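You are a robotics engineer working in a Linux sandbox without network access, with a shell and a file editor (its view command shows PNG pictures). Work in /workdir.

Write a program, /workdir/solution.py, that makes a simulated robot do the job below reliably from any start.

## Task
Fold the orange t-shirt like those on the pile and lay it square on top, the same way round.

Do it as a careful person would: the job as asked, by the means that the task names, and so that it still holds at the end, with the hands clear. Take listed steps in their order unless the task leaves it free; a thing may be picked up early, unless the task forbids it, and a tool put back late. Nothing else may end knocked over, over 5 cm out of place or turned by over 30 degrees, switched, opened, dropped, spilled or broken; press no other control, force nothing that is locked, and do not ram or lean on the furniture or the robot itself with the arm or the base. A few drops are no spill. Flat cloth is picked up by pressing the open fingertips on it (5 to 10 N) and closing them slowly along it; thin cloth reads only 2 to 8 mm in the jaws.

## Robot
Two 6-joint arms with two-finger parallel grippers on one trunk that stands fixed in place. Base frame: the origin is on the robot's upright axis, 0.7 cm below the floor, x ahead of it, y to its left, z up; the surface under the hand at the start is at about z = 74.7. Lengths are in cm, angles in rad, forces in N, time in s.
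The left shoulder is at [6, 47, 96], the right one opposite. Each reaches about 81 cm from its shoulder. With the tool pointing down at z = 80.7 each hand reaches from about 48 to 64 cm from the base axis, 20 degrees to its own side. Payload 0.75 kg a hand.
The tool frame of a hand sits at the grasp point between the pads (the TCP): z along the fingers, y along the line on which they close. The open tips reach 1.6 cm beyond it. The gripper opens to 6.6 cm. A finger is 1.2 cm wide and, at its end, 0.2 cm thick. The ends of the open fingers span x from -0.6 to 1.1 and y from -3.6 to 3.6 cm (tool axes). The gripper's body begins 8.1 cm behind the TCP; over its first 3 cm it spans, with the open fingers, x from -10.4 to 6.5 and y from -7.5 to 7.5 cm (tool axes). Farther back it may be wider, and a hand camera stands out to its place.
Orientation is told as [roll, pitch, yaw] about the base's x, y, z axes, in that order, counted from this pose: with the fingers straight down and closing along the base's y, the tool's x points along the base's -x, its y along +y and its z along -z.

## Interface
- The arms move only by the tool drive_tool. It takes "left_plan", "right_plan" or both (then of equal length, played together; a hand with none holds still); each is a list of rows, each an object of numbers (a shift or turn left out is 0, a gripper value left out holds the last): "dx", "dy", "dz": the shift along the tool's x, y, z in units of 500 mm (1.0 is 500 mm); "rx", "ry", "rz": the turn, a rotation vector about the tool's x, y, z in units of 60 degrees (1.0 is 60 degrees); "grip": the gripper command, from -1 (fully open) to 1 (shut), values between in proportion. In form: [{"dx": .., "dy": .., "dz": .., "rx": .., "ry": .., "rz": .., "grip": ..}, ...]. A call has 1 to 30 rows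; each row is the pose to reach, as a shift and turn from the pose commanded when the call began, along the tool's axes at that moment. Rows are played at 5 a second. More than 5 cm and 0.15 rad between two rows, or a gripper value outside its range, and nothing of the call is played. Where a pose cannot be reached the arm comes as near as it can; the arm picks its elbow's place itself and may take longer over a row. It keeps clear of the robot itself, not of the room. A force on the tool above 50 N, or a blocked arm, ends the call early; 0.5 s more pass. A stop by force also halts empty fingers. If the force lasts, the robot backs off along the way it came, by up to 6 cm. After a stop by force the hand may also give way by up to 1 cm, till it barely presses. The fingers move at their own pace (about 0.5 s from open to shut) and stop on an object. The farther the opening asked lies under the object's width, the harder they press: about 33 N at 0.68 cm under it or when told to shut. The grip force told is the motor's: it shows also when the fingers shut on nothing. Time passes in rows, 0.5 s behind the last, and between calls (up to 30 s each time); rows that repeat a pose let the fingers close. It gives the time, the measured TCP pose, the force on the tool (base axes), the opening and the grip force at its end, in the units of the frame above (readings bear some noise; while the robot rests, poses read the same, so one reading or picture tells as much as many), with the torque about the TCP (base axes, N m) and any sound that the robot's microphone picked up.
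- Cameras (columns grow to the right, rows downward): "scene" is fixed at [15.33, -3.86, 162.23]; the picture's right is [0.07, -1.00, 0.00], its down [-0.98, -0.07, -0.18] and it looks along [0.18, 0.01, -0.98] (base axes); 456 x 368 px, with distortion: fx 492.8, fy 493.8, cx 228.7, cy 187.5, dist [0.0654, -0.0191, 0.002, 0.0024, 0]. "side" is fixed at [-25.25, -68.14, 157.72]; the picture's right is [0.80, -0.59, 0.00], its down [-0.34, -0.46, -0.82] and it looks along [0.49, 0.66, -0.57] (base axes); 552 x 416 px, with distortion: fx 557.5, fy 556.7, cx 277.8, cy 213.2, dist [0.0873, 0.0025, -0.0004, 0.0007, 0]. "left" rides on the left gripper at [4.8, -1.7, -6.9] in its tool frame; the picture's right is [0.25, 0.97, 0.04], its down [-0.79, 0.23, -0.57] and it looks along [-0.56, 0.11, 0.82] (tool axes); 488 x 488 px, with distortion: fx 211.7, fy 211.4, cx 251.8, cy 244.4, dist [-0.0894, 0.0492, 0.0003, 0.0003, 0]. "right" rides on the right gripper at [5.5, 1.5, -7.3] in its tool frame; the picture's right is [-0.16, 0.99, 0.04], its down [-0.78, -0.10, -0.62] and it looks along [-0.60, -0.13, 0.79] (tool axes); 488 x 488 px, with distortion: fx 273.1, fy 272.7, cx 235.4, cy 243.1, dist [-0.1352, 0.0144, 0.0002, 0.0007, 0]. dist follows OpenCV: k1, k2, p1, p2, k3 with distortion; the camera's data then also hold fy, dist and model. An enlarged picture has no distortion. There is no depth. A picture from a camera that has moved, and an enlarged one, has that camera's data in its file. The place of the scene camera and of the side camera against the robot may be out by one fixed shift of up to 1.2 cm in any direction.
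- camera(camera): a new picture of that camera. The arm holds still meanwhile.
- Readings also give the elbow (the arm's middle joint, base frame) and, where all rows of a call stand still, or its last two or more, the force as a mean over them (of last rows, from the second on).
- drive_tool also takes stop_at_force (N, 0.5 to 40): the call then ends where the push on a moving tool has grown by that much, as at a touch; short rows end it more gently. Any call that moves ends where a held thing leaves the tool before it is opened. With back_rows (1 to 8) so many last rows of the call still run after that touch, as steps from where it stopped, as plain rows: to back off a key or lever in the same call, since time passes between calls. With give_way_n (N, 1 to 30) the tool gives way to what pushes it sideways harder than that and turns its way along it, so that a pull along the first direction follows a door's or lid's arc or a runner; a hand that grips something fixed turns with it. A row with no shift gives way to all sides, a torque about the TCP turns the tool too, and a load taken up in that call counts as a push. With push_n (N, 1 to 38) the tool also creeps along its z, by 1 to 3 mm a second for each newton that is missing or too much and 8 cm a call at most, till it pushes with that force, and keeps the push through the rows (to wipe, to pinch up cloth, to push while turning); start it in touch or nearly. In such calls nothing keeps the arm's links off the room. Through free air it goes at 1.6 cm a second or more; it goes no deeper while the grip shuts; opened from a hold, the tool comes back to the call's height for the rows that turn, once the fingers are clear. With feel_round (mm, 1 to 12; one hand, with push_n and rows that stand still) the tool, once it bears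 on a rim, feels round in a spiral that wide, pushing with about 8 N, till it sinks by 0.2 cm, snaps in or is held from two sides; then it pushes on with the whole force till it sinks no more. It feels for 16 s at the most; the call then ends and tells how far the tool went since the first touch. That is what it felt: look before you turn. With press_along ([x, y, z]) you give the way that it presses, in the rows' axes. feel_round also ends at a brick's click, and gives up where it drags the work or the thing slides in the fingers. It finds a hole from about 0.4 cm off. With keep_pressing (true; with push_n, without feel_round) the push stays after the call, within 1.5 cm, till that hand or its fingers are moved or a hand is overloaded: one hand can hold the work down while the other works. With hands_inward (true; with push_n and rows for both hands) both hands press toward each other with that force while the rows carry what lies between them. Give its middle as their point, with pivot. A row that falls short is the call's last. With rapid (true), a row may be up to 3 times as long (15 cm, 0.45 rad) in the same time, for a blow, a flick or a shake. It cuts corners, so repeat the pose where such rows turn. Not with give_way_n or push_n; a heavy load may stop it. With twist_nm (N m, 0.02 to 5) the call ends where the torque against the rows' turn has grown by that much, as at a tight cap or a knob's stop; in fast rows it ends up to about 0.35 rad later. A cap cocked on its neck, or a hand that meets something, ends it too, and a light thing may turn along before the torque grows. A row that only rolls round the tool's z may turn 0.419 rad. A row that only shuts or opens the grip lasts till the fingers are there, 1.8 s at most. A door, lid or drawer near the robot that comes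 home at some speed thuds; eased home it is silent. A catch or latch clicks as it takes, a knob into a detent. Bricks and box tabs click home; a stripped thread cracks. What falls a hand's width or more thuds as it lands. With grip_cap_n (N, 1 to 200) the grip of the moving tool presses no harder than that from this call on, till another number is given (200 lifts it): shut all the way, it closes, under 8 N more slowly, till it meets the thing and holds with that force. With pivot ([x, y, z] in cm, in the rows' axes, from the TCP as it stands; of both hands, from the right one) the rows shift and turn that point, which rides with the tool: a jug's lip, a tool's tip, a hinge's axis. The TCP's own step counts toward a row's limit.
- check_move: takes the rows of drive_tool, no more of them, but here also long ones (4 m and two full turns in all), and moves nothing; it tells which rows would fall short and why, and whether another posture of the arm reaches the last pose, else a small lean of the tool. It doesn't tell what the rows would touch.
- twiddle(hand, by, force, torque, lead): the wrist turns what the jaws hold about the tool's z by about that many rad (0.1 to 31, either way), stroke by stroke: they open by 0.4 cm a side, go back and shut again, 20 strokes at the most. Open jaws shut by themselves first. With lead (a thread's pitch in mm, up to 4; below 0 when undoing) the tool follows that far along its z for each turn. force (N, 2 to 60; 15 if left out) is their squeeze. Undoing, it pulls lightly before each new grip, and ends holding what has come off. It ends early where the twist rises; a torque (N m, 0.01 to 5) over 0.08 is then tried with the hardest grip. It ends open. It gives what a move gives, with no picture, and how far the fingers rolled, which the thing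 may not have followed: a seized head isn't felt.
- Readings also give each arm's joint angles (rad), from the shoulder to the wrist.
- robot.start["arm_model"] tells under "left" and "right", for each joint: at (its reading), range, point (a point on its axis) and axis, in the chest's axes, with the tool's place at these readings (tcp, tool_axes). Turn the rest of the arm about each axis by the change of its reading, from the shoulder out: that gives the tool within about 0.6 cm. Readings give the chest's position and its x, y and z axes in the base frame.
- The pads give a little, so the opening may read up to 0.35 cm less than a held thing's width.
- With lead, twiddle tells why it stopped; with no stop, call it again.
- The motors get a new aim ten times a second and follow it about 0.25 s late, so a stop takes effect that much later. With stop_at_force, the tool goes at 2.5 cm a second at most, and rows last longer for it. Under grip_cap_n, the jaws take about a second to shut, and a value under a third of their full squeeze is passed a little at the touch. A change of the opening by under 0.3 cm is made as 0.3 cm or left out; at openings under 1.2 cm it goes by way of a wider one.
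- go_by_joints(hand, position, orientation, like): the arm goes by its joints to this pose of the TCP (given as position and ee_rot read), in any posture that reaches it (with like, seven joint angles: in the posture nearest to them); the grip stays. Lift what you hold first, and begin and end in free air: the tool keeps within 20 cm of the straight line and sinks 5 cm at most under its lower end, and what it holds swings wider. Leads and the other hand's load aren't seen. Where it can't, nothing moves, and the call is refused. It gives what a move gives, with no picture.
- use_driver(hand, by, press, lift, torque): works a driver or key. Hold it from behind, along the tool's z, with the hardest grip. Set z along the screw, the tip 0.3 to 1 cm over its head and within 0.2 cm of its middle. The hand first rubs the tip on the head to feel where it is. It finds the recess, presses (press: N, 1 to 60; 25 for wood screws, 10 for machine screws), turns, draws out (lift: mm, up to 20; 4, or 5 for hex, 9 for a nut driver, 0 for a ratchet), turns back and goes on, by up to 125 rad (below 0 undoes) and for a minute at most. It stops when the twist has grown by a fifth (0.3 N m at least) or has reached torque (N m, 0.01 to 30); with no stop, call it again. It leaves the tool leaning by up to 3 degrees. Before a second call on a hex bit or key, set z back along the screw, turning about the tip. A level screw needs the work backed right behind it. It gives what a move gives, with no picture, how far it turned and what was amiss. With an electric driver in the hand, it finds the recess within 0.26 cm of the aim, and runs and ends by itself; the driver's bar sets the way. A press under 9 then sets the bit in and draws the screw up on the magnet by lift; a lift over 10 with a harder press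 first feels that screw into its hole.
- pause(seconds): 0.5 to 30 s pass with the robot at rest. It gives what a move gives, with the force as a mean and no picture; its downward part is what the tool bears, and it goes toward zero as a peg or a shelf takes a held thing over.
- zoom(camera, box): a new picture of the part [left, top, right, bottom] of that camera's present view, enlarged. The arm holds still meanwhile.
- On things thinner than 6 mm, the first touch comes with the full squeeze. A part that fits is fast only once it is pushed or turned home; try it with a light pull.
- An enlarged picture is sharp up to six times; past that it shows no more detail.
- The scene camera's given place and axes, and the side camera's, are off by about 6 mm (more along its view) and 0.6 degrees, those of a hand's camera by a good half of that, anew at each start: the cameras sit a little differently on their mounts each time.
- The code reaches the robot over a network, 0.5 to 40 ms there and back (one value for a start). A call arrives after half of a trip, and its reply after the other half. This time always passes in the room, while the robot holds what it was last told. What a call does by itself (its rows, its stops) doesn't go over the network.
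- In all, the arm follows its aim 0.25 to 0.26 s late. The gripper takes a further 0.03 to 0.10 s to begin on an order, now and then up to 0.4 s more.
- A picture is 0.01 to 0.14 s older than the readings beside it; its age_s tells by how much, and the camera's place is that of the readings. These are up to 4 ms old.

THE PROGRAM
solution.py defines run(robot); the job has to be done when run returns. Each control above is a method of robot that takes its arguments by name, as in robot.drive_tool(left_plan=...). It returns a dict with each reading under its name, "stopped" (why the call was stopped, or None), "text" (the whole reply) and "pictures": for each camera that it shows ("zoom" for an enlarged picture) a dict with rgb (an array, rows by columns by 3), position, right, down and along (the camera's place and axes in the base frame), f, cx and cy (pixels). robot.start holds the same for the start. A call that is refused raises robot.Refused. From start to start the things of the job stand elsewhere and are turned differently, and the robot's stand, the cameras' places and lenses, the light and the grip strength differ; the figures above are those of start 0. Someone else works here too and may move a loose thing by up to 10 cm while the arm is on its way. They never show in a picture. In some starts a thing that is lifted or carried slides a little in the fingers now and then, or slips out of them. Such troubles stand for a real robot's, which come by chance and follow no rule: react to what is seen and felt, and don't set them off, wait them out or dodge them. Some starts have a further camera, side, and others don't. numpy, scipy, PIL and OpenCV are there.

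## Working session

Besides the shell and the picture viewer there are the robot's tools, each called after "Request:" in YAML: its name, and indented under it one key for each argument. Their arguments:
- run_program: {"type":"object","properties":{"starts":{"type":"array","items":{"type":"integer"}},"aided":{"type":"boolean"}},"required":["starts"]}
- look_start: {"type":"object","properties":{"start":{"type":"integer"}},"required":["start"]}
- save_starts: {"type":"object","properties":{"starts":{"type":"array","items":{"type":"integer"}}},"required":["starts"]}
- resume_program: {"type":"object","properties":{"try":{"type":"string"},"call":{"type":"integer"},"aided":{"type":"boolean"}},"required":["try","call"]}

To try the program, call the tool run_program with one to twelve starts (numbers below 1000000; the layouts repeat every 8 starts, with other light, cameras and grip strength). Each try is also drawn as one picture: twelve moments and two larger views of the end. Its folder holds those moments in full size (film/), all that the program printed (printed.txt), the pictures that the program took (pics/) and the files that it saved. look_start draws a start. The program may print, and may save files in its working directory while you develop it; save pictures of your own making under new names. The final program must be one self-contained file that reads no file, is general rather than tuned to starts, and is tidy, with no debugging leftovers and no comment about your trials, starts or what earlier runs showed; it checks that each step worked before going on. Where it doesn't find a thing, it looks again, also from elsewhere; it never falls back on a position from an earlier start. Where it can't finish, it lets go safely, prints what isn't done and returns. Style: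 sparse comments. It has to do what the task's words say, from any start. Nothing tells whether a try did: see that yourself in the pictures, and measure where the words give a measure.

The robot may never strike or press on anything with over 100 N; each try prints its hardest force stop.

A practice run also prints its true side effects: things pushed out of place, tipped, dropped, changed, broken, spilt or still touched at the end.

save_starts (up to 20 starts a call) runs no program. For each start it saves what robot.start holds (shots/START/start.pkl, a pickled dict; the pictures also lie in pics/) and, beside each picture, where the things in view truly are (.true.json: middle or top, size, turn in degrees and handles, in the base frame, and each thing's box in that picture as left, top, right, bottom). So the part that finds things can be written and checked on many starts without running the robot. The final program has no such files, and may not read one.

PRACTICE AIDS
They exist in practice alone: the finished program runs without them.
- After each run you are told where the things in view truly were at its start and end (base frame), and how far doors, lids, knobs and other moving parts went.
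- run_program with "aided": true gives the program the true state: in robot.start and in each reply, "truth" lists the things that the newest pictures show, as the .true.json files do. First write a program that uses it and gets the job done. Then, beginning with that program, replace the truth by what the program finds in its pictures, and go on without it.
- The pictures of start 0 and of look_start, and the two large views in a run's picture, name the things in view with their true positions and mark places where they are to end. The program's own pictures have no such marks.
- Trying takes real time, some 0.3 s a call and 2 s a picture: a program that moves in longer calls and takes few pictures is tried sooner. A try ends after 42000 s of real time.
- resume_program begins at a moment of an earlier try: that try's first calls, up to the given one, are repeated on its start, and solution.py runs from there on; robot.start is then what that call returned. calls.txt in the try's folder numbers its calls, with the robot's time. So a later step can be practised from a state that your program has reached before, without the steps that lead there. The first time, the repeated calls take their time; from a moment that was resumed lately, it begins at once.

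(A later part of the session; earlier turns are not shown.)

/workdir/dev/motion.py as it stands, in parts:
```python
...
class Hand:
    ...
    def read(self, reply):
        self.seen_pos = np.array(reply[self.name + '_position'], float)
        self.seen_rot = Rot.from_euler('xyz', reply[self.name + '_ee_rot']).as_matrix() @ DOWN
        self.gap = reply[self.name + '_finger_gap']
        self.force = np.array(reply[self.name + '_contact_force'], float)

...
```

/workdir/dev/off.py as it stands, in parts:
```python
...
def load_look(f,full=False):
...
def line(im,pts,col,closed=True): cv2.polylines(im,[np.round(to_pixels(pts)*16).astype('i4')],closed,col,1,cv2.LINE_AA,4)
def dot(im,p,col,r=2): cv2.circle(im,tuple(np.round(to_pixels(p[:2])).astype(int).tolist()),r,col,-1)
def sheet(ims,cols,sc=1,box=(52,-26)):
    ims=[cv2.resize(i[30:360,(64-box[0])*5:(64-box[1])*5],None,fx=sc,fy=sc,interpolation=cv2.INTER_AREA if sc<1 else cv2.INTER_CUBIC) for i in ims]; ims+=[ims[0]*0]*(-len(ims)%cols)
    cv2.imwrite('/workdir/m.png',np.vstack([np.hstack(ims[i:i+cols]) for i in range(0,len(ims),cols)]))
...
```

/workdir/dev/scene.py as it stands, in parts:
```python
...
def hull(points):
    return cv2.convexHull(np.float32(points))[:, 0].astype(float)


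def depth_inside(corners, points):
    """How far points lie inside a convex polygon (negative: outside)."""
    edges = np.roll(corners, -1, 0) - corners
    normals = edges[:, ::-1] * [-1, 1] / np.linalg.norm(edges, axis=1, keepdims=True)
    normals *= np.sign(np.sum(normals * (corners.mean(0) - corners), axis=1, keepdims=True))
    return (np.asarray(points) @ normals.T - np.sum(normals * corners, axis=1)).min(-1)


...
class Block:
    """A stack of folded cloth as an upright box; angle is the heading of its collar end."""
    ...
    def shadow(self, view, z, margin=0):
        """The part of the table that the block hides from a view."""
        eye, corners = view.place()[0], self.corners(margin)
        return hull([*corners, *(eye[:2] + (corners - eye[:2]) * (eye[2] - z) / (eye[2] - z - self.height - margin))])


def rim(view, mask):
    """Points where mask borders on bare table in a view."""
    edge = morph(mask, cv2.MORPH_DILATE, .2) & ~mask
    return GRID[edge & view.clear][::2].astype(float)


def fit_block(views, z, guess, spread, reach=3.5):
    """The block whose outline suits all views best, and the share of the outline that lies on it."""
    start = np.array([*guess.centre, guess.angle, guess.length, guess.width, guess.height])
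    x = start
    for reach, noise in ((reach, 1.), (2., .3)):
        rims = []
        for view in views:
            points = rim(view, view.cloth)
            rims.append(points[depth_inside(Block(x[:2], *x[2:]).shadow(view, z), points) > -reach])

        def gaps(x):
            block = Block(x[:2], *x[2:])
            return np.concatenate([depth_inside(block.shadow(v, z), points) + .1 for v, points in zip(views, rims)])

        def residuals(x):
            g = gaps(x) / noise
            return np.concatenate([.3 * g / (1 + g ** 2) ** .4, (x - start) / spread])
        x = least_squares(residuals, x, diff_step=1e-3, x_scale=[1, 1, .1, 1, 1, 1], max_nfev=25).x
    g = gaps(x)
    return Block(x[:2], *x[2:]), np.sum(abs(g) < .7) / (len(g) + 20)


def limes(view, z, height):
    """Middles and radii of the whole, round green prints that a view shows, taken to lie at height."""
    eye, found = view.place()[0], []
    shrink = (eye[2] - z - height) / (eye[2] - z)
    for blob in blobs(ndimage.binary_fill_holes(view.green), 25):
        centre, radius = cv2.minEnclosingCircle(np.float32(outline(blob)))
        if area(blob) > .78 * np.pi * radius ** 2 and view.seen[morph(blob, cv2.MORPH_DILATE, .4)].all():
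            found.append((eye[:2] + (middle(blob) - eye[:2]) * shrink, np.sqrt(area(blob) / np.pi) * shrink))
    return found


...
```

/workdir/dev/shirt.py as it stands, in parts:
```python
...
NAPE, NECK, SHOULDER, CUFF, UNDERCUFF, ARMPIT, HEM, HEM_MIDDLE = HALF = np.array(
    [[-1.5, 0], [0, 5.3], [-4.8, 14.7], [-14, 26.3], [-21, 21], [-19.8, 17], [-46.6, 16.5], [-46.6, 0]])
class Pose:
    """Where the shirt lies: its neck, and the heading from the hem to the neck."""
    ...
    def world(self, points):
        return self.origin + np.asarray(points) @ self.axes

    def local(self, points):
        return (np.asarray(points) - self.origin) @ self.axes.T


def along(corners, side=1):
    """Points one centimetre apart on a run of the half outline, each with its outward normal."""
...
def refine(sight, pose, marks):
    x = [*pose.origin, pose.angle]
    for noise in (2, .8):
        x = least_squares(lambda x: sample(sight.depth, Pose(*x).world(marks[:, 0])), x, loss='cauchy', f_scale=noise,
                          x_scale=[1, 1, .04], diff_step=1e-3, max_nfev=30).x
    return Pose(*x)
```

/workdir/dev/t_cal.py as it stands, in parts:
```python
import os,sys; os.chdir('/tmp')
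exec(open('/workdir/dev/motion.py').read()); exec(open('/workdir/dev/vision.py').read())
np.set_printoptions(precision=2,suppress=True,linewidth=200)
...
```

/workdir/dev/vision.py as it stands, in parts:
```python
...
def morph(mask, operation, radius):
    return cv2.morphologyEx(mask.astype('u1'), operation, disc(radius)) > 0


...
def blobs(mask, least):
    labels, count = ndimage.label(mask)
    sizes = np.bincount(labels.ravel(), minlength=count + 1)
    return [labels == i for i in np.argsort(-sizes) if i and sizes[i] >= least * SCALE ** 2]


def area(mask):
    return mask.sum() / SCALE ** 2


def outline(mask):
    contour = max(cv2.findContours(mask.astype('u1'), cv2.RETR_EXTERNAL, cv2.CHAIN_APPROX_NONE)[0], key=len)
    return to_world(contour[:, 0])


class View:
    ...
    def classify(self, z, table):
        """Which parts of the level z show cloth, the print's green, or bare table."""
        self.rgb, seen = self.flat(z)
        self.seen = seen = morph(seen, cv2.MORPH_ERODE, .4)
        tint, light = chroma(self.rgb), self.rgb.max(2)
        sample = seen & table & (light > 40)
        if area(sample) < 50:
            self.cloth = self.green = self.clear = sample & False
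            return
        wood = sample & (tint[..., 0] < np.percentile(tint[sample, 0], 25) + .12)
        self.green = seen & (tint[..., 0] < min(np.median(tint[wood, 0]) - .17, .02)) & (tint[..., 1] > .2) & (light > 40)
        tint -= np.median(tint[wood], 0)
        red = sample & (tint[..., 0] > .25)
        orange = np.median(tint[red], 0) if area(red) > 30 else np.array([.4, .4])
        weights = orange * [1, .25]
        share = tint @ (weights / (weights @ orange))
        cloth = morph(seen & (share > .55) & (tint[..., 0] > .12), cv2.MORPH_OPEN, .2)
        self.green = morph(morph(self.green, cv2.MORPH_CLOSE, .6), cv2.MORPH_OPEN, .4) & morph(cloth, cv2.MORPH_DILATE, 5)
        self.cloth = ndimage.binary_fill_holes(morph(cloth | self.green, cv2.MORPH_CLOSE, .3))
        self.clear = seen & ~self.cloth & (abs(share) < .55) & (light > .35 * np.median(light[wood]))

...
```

View /workdir/m.png

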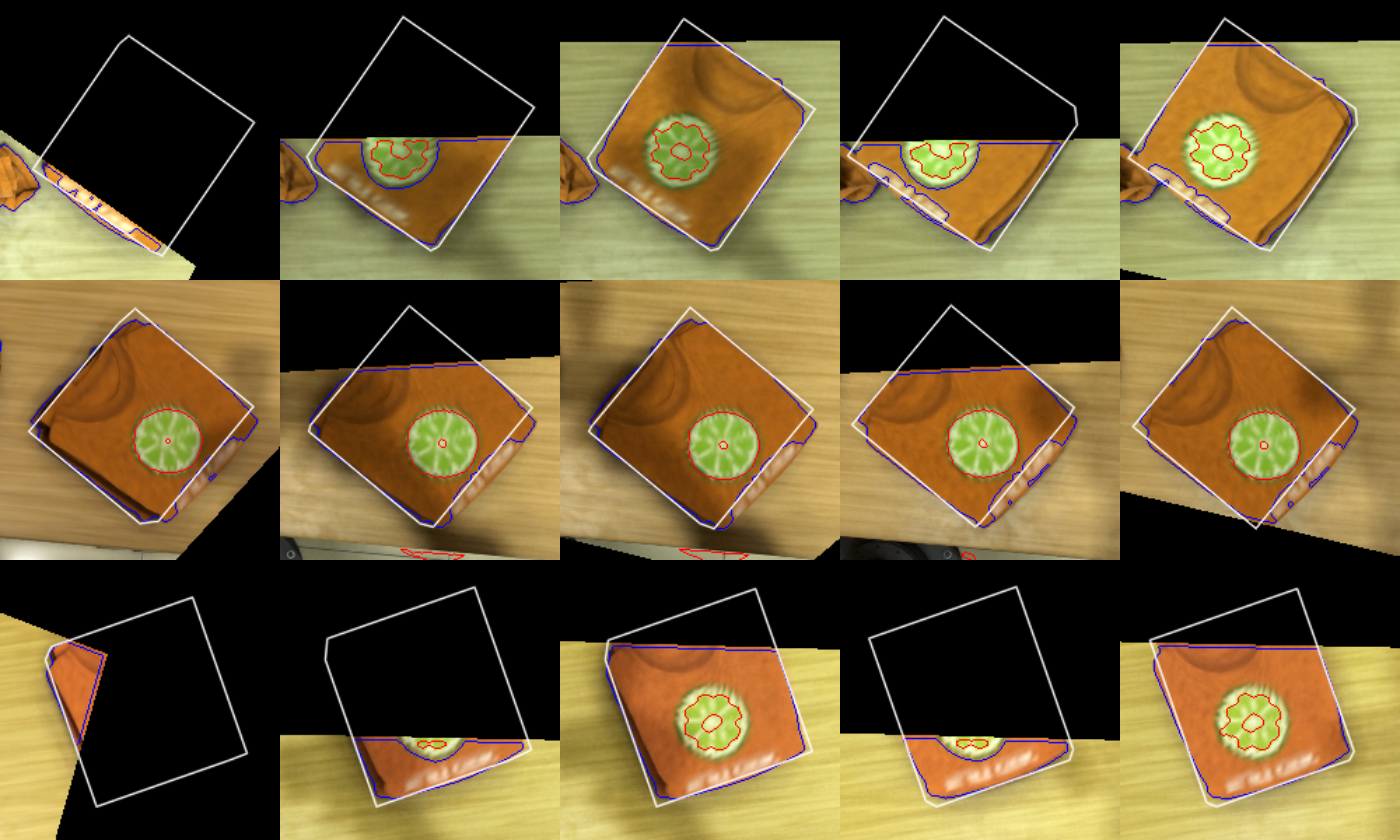

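```bash
cd /workdir/dev; grep -c '^pile' ../runs/007*/log.txt | tr '\n' ' '; python3 - <<'E'
s=open('vision.py').read()
s=s.replace("self.cloth = self.green = self.clear = sample & False","self.cloth = self.green = self.print = self.clear = sample & False")
s=s.replace("        self.clear = seen & ~self.cloth","        self.print = morph(self.cloth & ~cloth, cv2.MORPH_OPEN, 1)\n        self.clear = seen & ~self.cloth")
open('vision.py','w').write(s)
s=open('scene.py').read()
s=s.replace("blobs(ndimage.binary_fill_holes(view.green), 25)","blobs(view.print, 35)").replace("area(blob) > .78 * np.pi * radius ** 2 and view.seen[morph(blob, cv2.MORPH_DILATE, .4)].all()","area(blob) > .72 * np.pi * radius ** 2 and view.cloth[morph(blob, cv2.MORPH_DILATE, .4)].all()")
s=s.replace('''            points = rim(view, view.cloth)
            rims.append(points[depth_inside(Block(x[:2], *x[2:]).shadow(view, z), points) > -reach])
''','''            points = rim(view, view.cloth)
            points = points[depth_inside(Block(x[:2], *x[2:]).shadow(view, z), points) > -reach]
            rims.append(points[depth_inside(hull([*points, x[:2]]), points) < 3 * noise] if len(points) > 10 else points)
''')
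open('scene.py','w').write(s)
E
python3 t_pile2.py
cat > /tmp/a.py <<'E'
exec(open('/workdir/dev/off.py').read())
ims=[]
for f in ('01_survey','10_near','11_slid','20_far'):
    s,d=load_look(f'/workdir/runs/008_start21/look{f}.pkl'); im=d['im']; n=d['tee']['neck']
    top=np.array([NAPE,NECK,[-1.4,8]])
    m={'01':[along(HALF,1),along(HALF,-1)],'20':[along(top,1),along(top,-1)]}.get(f[:2],[along(top,1),along(HALF,-1)])
    p=refine(s,Pose(n[0],n[1]+1.3,1.48),np.concatenate(m)); print(f,p.origin,np.degrees(p.angle),p.local(n[:2]))
    line(im,outline(s.mask),(255,255,255)); line(im,p.world(np.vstack([HALF,HALF[::-1]*[1,-1]])),(255,0,0)); dot(im,n,(0,255,0)); ims.append(im)
sheet(ims,4,1.3,(44,-12))
E
python3 /tmp/a.py
```

```text
../runs/007_start16/log.txt:1 ../runs/007_start17/log.txt:1 ../runs/007_start18/log.txt:1 ../runs/007_start19/log.txt:1 ../runs/007_start20/log.txt:1 ../runs/007_start21/log.txt:1 ../runs/007_start22/log.txt:0 ../runs/007_start23/log.txt:1 ../runs/007_start24/log.txt:1 ../runs/007_start25/log.txt:0 ../runs/007_start26/log.txt:1 ../runs/007_start27/log.txt:1 16 [0, 0, 0, 0, 1, 0, 1, 0, 1, 1] [-0.2 -0.3]   4.6 [22.6 19.9  5.5] lime [-3.4  1.3] | [-0.3 -0.3]   4.0 [22.3 19.9  5.5] lime [-3.3  1.2]
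25 [0, 0, 0, 0, 1, 0, 1, 0, 1, 1] [-0.2 -0.1]   1.4 [21.9 20.5  5.3] lime [-3.2  0.9] | [-0.1 -0. ]   1.1 [22.  20.5  5.2] lime [-3.3  0.8]
26 [0, 0, 0, 0, 1, 0, 0, 0, 1, 0] [ 0.9 -0.1]   1.7 [21.8 19.5  5.4] lime [-3.6  1. ] | [ 0.9 -0.3]   1.5 [21.9 19.8  5. ] lime [-3.5  1. ]
19 [0, 0, 0, 0, 1, 0, 1, 0, 1, 0] [-0.7  0.1]   0.2 [21.3 20.5  5.4] lime [-3.4  0.7] | [-0.6 -0.1]   1.3 [22.  20.7  5. ] lime [-3.6  0.7]
27 [1, 0, 0, 0, 1, 0, 1, 0, 1, 1] [-0.2 -0.1]   4.2 [21.3 20.2  5.7] lime [-3.3  1.3] | [ 0.  -0.2]   4.2 [21.8 20.4  5.3] lime [-3.5  1.1]
20 [1, 0, 1, 0, 1, 0, 0, 1, 1, 0] [0.1 0.4]   0.8 [22.1 19.6  5.6] lime [-3.8  0.9] | [-0.1  0.1]   0.4 [21.9 20.   5.2] lime [-3.4  0.9]
12 [0, 0, 1, 0, 1, 0, 1, 1, 1, 0] [ 0.4 -0.1]   0.8 [22.  19.5  5.6] lime [-3.8  0.9] | [ 0.1 -0.5]   1.1 [21.8 19.8  5.2] lime [-3.3  1. ]
21 [1, 0, 0, 0, 0, 0, 1, 0, 0, 1] [-0.1 -0.4]   0.3 [21.6 19.8  5.4] lime [-3.3  0.9] | [-0.1 -0.3]   0.3 [21.6 19.8  5.5] lime [-3.3  0.9]
22 [0, 0, 0, 0, 1, 0, 1, 0, 1, 1] [-0.4 -0.4]   1.0 [22.4 19.9  5.4] lime [-3.3  0.9] | [-0.3 -0.4]   1.2 [22.2 20.1  5.1] lime [-3.4  1. ]
14 [1, 0, 0, 0, 1, 0, 1, 0, 1, 1] [ 0.2 -0.1]   0.1 [22.2 19.3  5.2] lime [-3.2  1. ] | [0.2 0. ]   0.8 [22.1 19.8  5.1] lime [-3.3  0.9]
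23 [0, 0, 0, 0, 1, 0, 1, 0, 1, 0] [0.2 0.6]   0.9 [22.  19.5  5.5] lime [-3.7  1. ] | [0.  0.3]   0.6 [22.2 20.1  4.9] lime [-3.4  1. ]
15 [0, 0, 1, 0, 1, 0, 1, 1, 1, 0] [-0.4  0.6]  -0.8 [21.9 19.4  5.4] lime [-3.8  0.9] | [-0.5  0.3]  -0.7 [22.1 20.   4.8] lime [-3.5  1.1]
01_survey [48.94 39.97] 85.8067429719621 [-1.18  0.15]
10_near [47.48 39.64] 87.37899654245399 [-0.69 -1.06]
11_slid [46.28 38.81] 79.46343165373159 [-0.87 -1.91]
20_far [43.97 39.14] 77.16203653887034 [-0.28  1.04]
```

View /workdir/m.png

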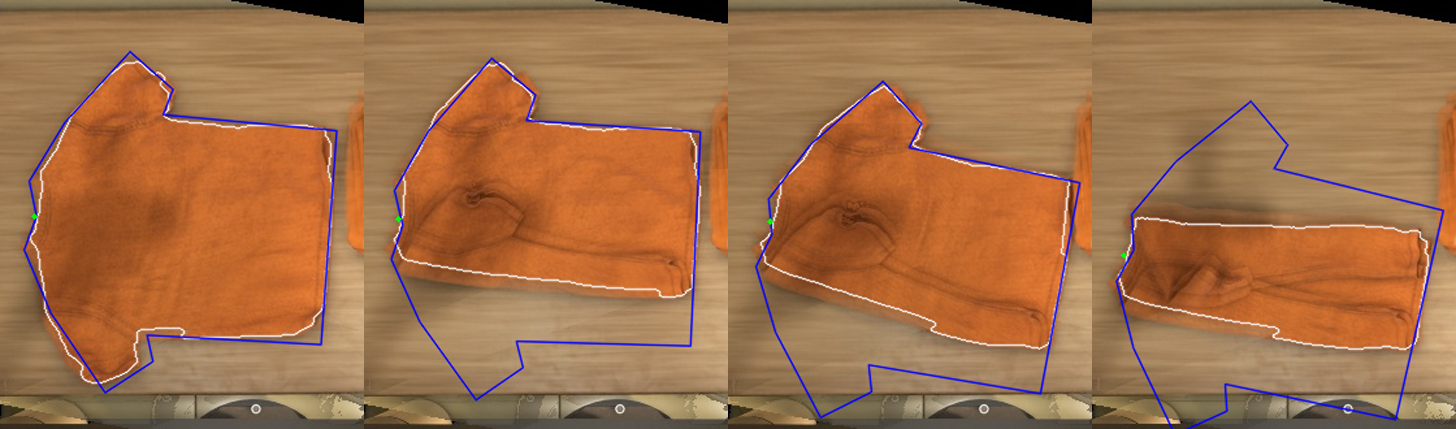

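```bash
cd /workdir/dev; ls -la; wc -l *.py; cat build.sh; cat motion.py
```

```text
total 148
drwxr-xr-x 2 agent agent  4096 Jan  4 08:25 .
drwxr-xr-x 7 agent agent  4096 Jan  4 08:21 ..
-rw-r--r-- 1 agent agent  2287 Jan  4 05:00 base0.py
-rwxr-xr-x 1 agent agent   175 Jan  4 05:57 build.sh
-rw-r--r-- 1 agent agent  2869 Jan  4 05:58 exp1.py
-rw-r--r-- 1 agent agent  3896 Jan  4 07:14 exp2.py
-rw-r--r-- 1 agent agent  3756 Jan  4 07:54 exp3.py
-rw-r--r-- 1 agent agent  2784 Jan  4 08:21 exp4.py
-rw-r--r-- 1 agent agent  4814 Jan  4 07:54 fold.py
-rw-r--r-- 1 agent agent 11344 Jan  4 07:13 job.py
-rw-r--r-- 1 agent agent  5381 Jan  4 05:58 mock.py
-rw-r--r-- 1 agent agent  1212 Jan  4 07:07 mont.py
-rw-r--r-- 1 agent agent  8816 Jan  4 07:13 motion.py
-rw-r--r-- 1 agent agent  1851 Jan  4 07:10 off.py
-rw-r--r-- 1 agent agent  7791 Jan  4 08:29 scene.py
-rw-r--r-- 1 agent agent   728 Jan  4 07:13 shim.py
-rw-r--r-- 1 agent agent  1729 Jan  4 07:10 shirt.py
-rw-r--r-- 1 agent agent   569 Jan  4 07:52 snaps.py
-rw-r--r-- 1 agent agent   916 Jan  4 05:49 t_cache.py
-rw-r--r-- 1 agent agent  3007 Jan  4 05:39 t_cal.py
-rw-r--r-- 1 agent agent  2044 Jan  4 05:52 t_col.py
-rw-r--r-- 1 agent agent   965 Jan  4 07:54 t_mock.py
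-rw-r--r-- 1 agent agent   744 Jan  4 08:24 t_pile.py
-rw-r--r-- 1 agent agent  1219 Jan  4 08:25 t_pile2.py
-rw-r--r-- 1 agent agent  1674 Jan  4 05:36 t_sift.py
-rw-r--r-- 1 agent agent   556 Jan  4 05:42 t_tpl.py
-rw-r--r-- 1 agent agent  1605 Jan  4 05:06 util.py
-rw-r--r-- 1 agent agent 10216 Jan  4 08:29 vision.py
   39 base0.py
   46 exp1.py
   67 exp2.py
   64 exp3.py
   40 exp4.py
   83 fold.py
  210 job.py
   70 mock.py
   18 mont.py
  199 motion.py
   26 off.py
  160 scene.py
   15 shim.py
   40 shirt.py
    6 snaps.py
   16 t_cache.py
   38 t_cal.py
   27 t_col.py
   19 t_mock.py
    8 t_pile.py
   18 t_pile2.py
   34 t_sift.py
   11 t_tpl.py
   24 util.py
  217 vision.py
 1495 total
#!/bin/bash
cd /workdir/dev
for f in "$@"; do cat $f.py; echo; echo; done > ../solution.py
python3 -m py_compile ../solution.py && wc -l ../solution.py; rm -rf ../__pycache__
import time, pickle  #D
import cv2
import numpy as np
from scipy import ndimage
from scipy.optimize import least_squares
from scipy.spatial.transform import Rotation as Rot

DOWN = np.diag([-1., 1., -1.])
UP = np.array([0., 0., 1.])
OPEN, SHUT = -1., 1.
HAND_LENGTH, ARM_REACH, TIP, JAWS = 20., 59.3, 1.6, 6.6
BODY = np.array([[x, y, z] for x in (-10.4, 6.5) for y in (-7.5, 7.5) for z in (-8.1, -11.1)])
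LOG = open('log.txt', 'w'); TRACK = []; T0 = time.time()  #D
def log(*a): print(*a, file=LOG, flush=True)  #D
np.set_printoptions(precision=2, suppress=True, linewidth=200)  #D


def unit(v):
    v = np.asarray(v, float)
    return v / max(np.linalg.norm(v), 1e-9)


def distance(a, b):
    return np.linalg.norm(np.subtract(a, b), axis=-1)


def heading(v):
    return np.arctan2(v[1], v[0])


def wrap(a, period=2 * np.pi):
    return (a + period / 2) % period - period / 2


def turn(vector):
    return Rot.from_rotvec(vector).as_matrix()


def at(xy, z):
    return np.array([xy[0], xy[1], z], float)


def upright(yaw, tilt=0):
    """The fingers down, closing across the heading yaw, and tilted towards that heading."""
    return turn(yaw * UP) @ turn([0, -tilt, 0]) @ DOWN


def opening(gap):
    return 1 - 2 * gap / JAWS


class Hand:
    def __init__(self, name, start):
        self.name = name
        self.side = 1 if name == 'left' else -1
        self.shoulder = np.array(start['chest position']) + start['arm_model'][name]['point'][1]
        self.grip = OPEN
        self.read(start)
        self.pos, self.rot = self.seen_pos, self.seen_rot
        self.adrift = True

    def read(self, reply):
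        self.seen_pos = np.array(reply[self.name + '_position'], float)
        self.seen_rot = Rot.from_euler('xyz', reply[self.name + '_ee_rot']).as_matrix() @ DOWN
        self.gap = reply[self.name + '_finger_gap']
        self.force = np.array(reply[self.name + '_contact_force'], float)

    @property
    def yaw(self):
        return heading(self.rot[:, 1]) - np.pi / 2

    @property
    def lag(self):
        return self.pos - self.seen_pos

    def outward(self, pos):
        return heading(np.asarray(pos)[:2] - self.shoulder[:2])

    def stretch(self, pos, rot):
        """Distance of the wrist from the shoulder, more where the upper arm would sink too low."""
        wrist = pos - HAND_LENGTH * rot[..., 2] - self.shoulder
        length = np.linalg.norm(wrist, axis=-1)
        rise = np.arcsin(wrist[..., 2] / length) + np.arccos(np.minimum(length / 60, 1))
        return np.maximum(length, ARM_REACH + 10 * (.13 - rise))

    def reaching(self, pos, rot):
        """rot, leaned away from the shoulder as far as is needed to reach pos."""
        if self.stretch(pos, rot) <= ARM_REACH:
            return rot
        a = self.outward(pos)
        options = Rot.from_rotvec(np.outer(np.arange(0, 2, .02), [np.sin(a), -np.cos(a), 0])).as_matrix() @ rot
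        return options[np.argmin(np.maximum(self.stretch(pos, options), ARM_REACH))]

    def pinching(self, spot, closing):
        """Orientation that sets both fingertips on spot, closing along that heading as nearly as reach allows."""
        out = self.outward(spot)
        off = wrap(closing + np.pi / 2 - out, np.pi)
        for share in (1, .8, .6, .4, .2, 0):
            for tilt in np.arange(0, .4 if share > .5 else .66, .02):
                rot = upright(out + share * off, tilt)
                if self.stretch(spot - TIP * rot[:, 2], rot) <= ARM_REACH - .5:
                    return rot

    def spare(self, xy):
        """How far xy lies inside the ring on the table where this hand can pinch."""
        return np.minimum(70 - distance(xy, self.shoulder[:2]), np.asarray(xy)[..., 0] - 25)


class Rig:
    def __init__(self, robot):
        self.robot = robot
        self.hands = self.left, self.right = Hand('left', robot.start), Hand('right', robot.start)
        self.last = robot.start
        self.floor = -np.inf

    def note(self, reply):
        self.last = reply
        for hand in self.hands:
            hand.read(reply)

    def clear_of_table(self, pos, rot, grip):
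        half = JAWS * (1 - grip) / 4 + .3
        tips = np.array([[0, half, TIP], [0, -half, TIP]])
        lowest = pos[2] + min((tips @ rot[2]).min(), (BODY @ rot[2]).min() - 1.5)
        return pos + max(0, self.floor - lowest) * UP, rot, grip

    def play(self, paths, **options):
        """Drive through rows of (pos, rot, grip); False if the robot stopped on the way."""
        for first in range(0, len(next(iter(paths.values()))), 30):
            plans, ends = {}, {}
            for hand, path in paths.items():
                rows = plans[hand.name + '_plan'] = []
                for pose in path[first:first + 30]:
                    pos, rot, grip = ends[hand] = self.clear_of_table(*pose)
                    shift = hand.rot.T @ (pos - hand.pos) / 50
                    spin = Rot.from_matrix(hand.rot.T @ rot).as_rotvec() / (np.pi / 3)
                    rows.append(dict(zip(('dx', 'dy', 'dz', 'rx', 'ry', 'rz', 'grip'), map(float, [*shift, *spin, grip]))))
            t = time.time()  #D
            self.note(self.robot.drive_tool(**plans, **options))
            stopped = self.last['stopped'] or 'out of reach' in self.last['text']
            for hand in paths:
                hand.pos, hand.rot, hand.grip = ends[hand]
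                if stopped:
                    hand.pos, hand.rot, hand.adrift = hand.seen_pos, hand.seen_rot, True
                log('  %s t%.1f (%.0fs) cmd %s err %s F %s gap %.2f %s' % (hand.name[0], self.last['clock'], time.time() - t, hand.pos.round(1), -hand.lag.round(1), hand.force, hand.gap, options or ''))  #D
            TRACK.extend((h.name, [self.clear_of_table(*p) for p in paths[h][first:first + 30]], self.last.get(h.name + '_joint angles'), h.seen_pos, h.seen_rot, h.force, dict(options), stopped) for h in paths)  #D
            extra = [l for l in self.last['text'].split('\n') if not l.startswith(('left_', 'right_', 'clock', 'chest', 'left joints', 'right joints')) and 'stops so far' not in l]  #D
            if extra or self.last['stopped']: log('  !', self.last['stopped'], extra)  #D
            if stopped:
                return False
        return True

    def move(self, routes, step=4.4, rest=0, **options):
        """routes: for each hand a list of (pos, rot[, grip]), None for as before; legs of both hands run in step."""
        paths = {hand: [] for hand in routes}
        state = {hand: (hand.pos, hand.rot, hand.grip) for hand in routes}
        for leg in zip(*routes.values()):
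            goals = {}
            for hand, (pos, rot, *grip) in zip(routes, leg):
                pos = state[hand][0] if pos is None else np.asarray(pos, float)
                goals[hand] = pos, hand.reaching(pos, state[hand][1] if rot is None else rot), grip[0] if grip else state[hand][2]
            count = max(1, *(int(np.ceil(distance(goals[h][0], state[h][0]) / step)) for h in routes))
            while True:
                legs = {hand: self.between(hand, state[hand], goals[hand], count) for hand in routes}
                if count > 90 or all(self.smooth([state[h], *legs[h]]) for h in routes):
                    break
                count += 1 + count // 15
            for hand in routes:
                paths[hand] += legs[hand]
                state[hand] = legs[hand][-1]
        return self.play({hand: paths[hand] + [state[hand]] * rest for hand in routes}, **options)

    def steer(self, goals, rounds=2, **options):
        """Bring hands to (pos, rot), making up for the give of the joints."""
        for _ in range(rounds):
            self.move({h: [(pos + h.lag, rot)] for h, (pos, rot) in goals.items()}, **options)
            if all(distance(h.seen_pos, pos) < .3 for h, (pos, _) in goals.items()):
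                break

    def between(self, hand, a, b, count):
        spin = Rot.from_matrix(b[1] @ a[1].T).as_rotvec()
        poses = []
        for t in np.arange(1, count + 1) / count:
            pos, rot = a[0] + t * (b[0] - a[0]), turn(t * spin) @ a[1]
            if hand.stretch(pos, rot) > ARM_REACH + .3:
                rot = hand.reaching(pos, rot)
            poses.append(self.clear_of_table(pos, rot, a[2] + t * (b[2] - a[2])))
        return poses

    @staticmethod
    def smooth(poses):
        return all(Rot.from_matrix(a[1].T @ b[1]).magnitude() < .147 and distance(a[0], b[0]) < 4.9 for a, b in zip(poses, poses[1:]))

    def settle(self, hand):
        """Make the commanded pose known again after a stop or a push."""
        if hand.adrift:
            angles = Rot.from_matrix(hand.rot @ DOWN.T).as_euler('xyz')
            self.note(self.robot.go_by_joints(hand=hand.name, position=hand.pos.tolist(), orientation=angles.tolist()))
            hand.adrift = False
```

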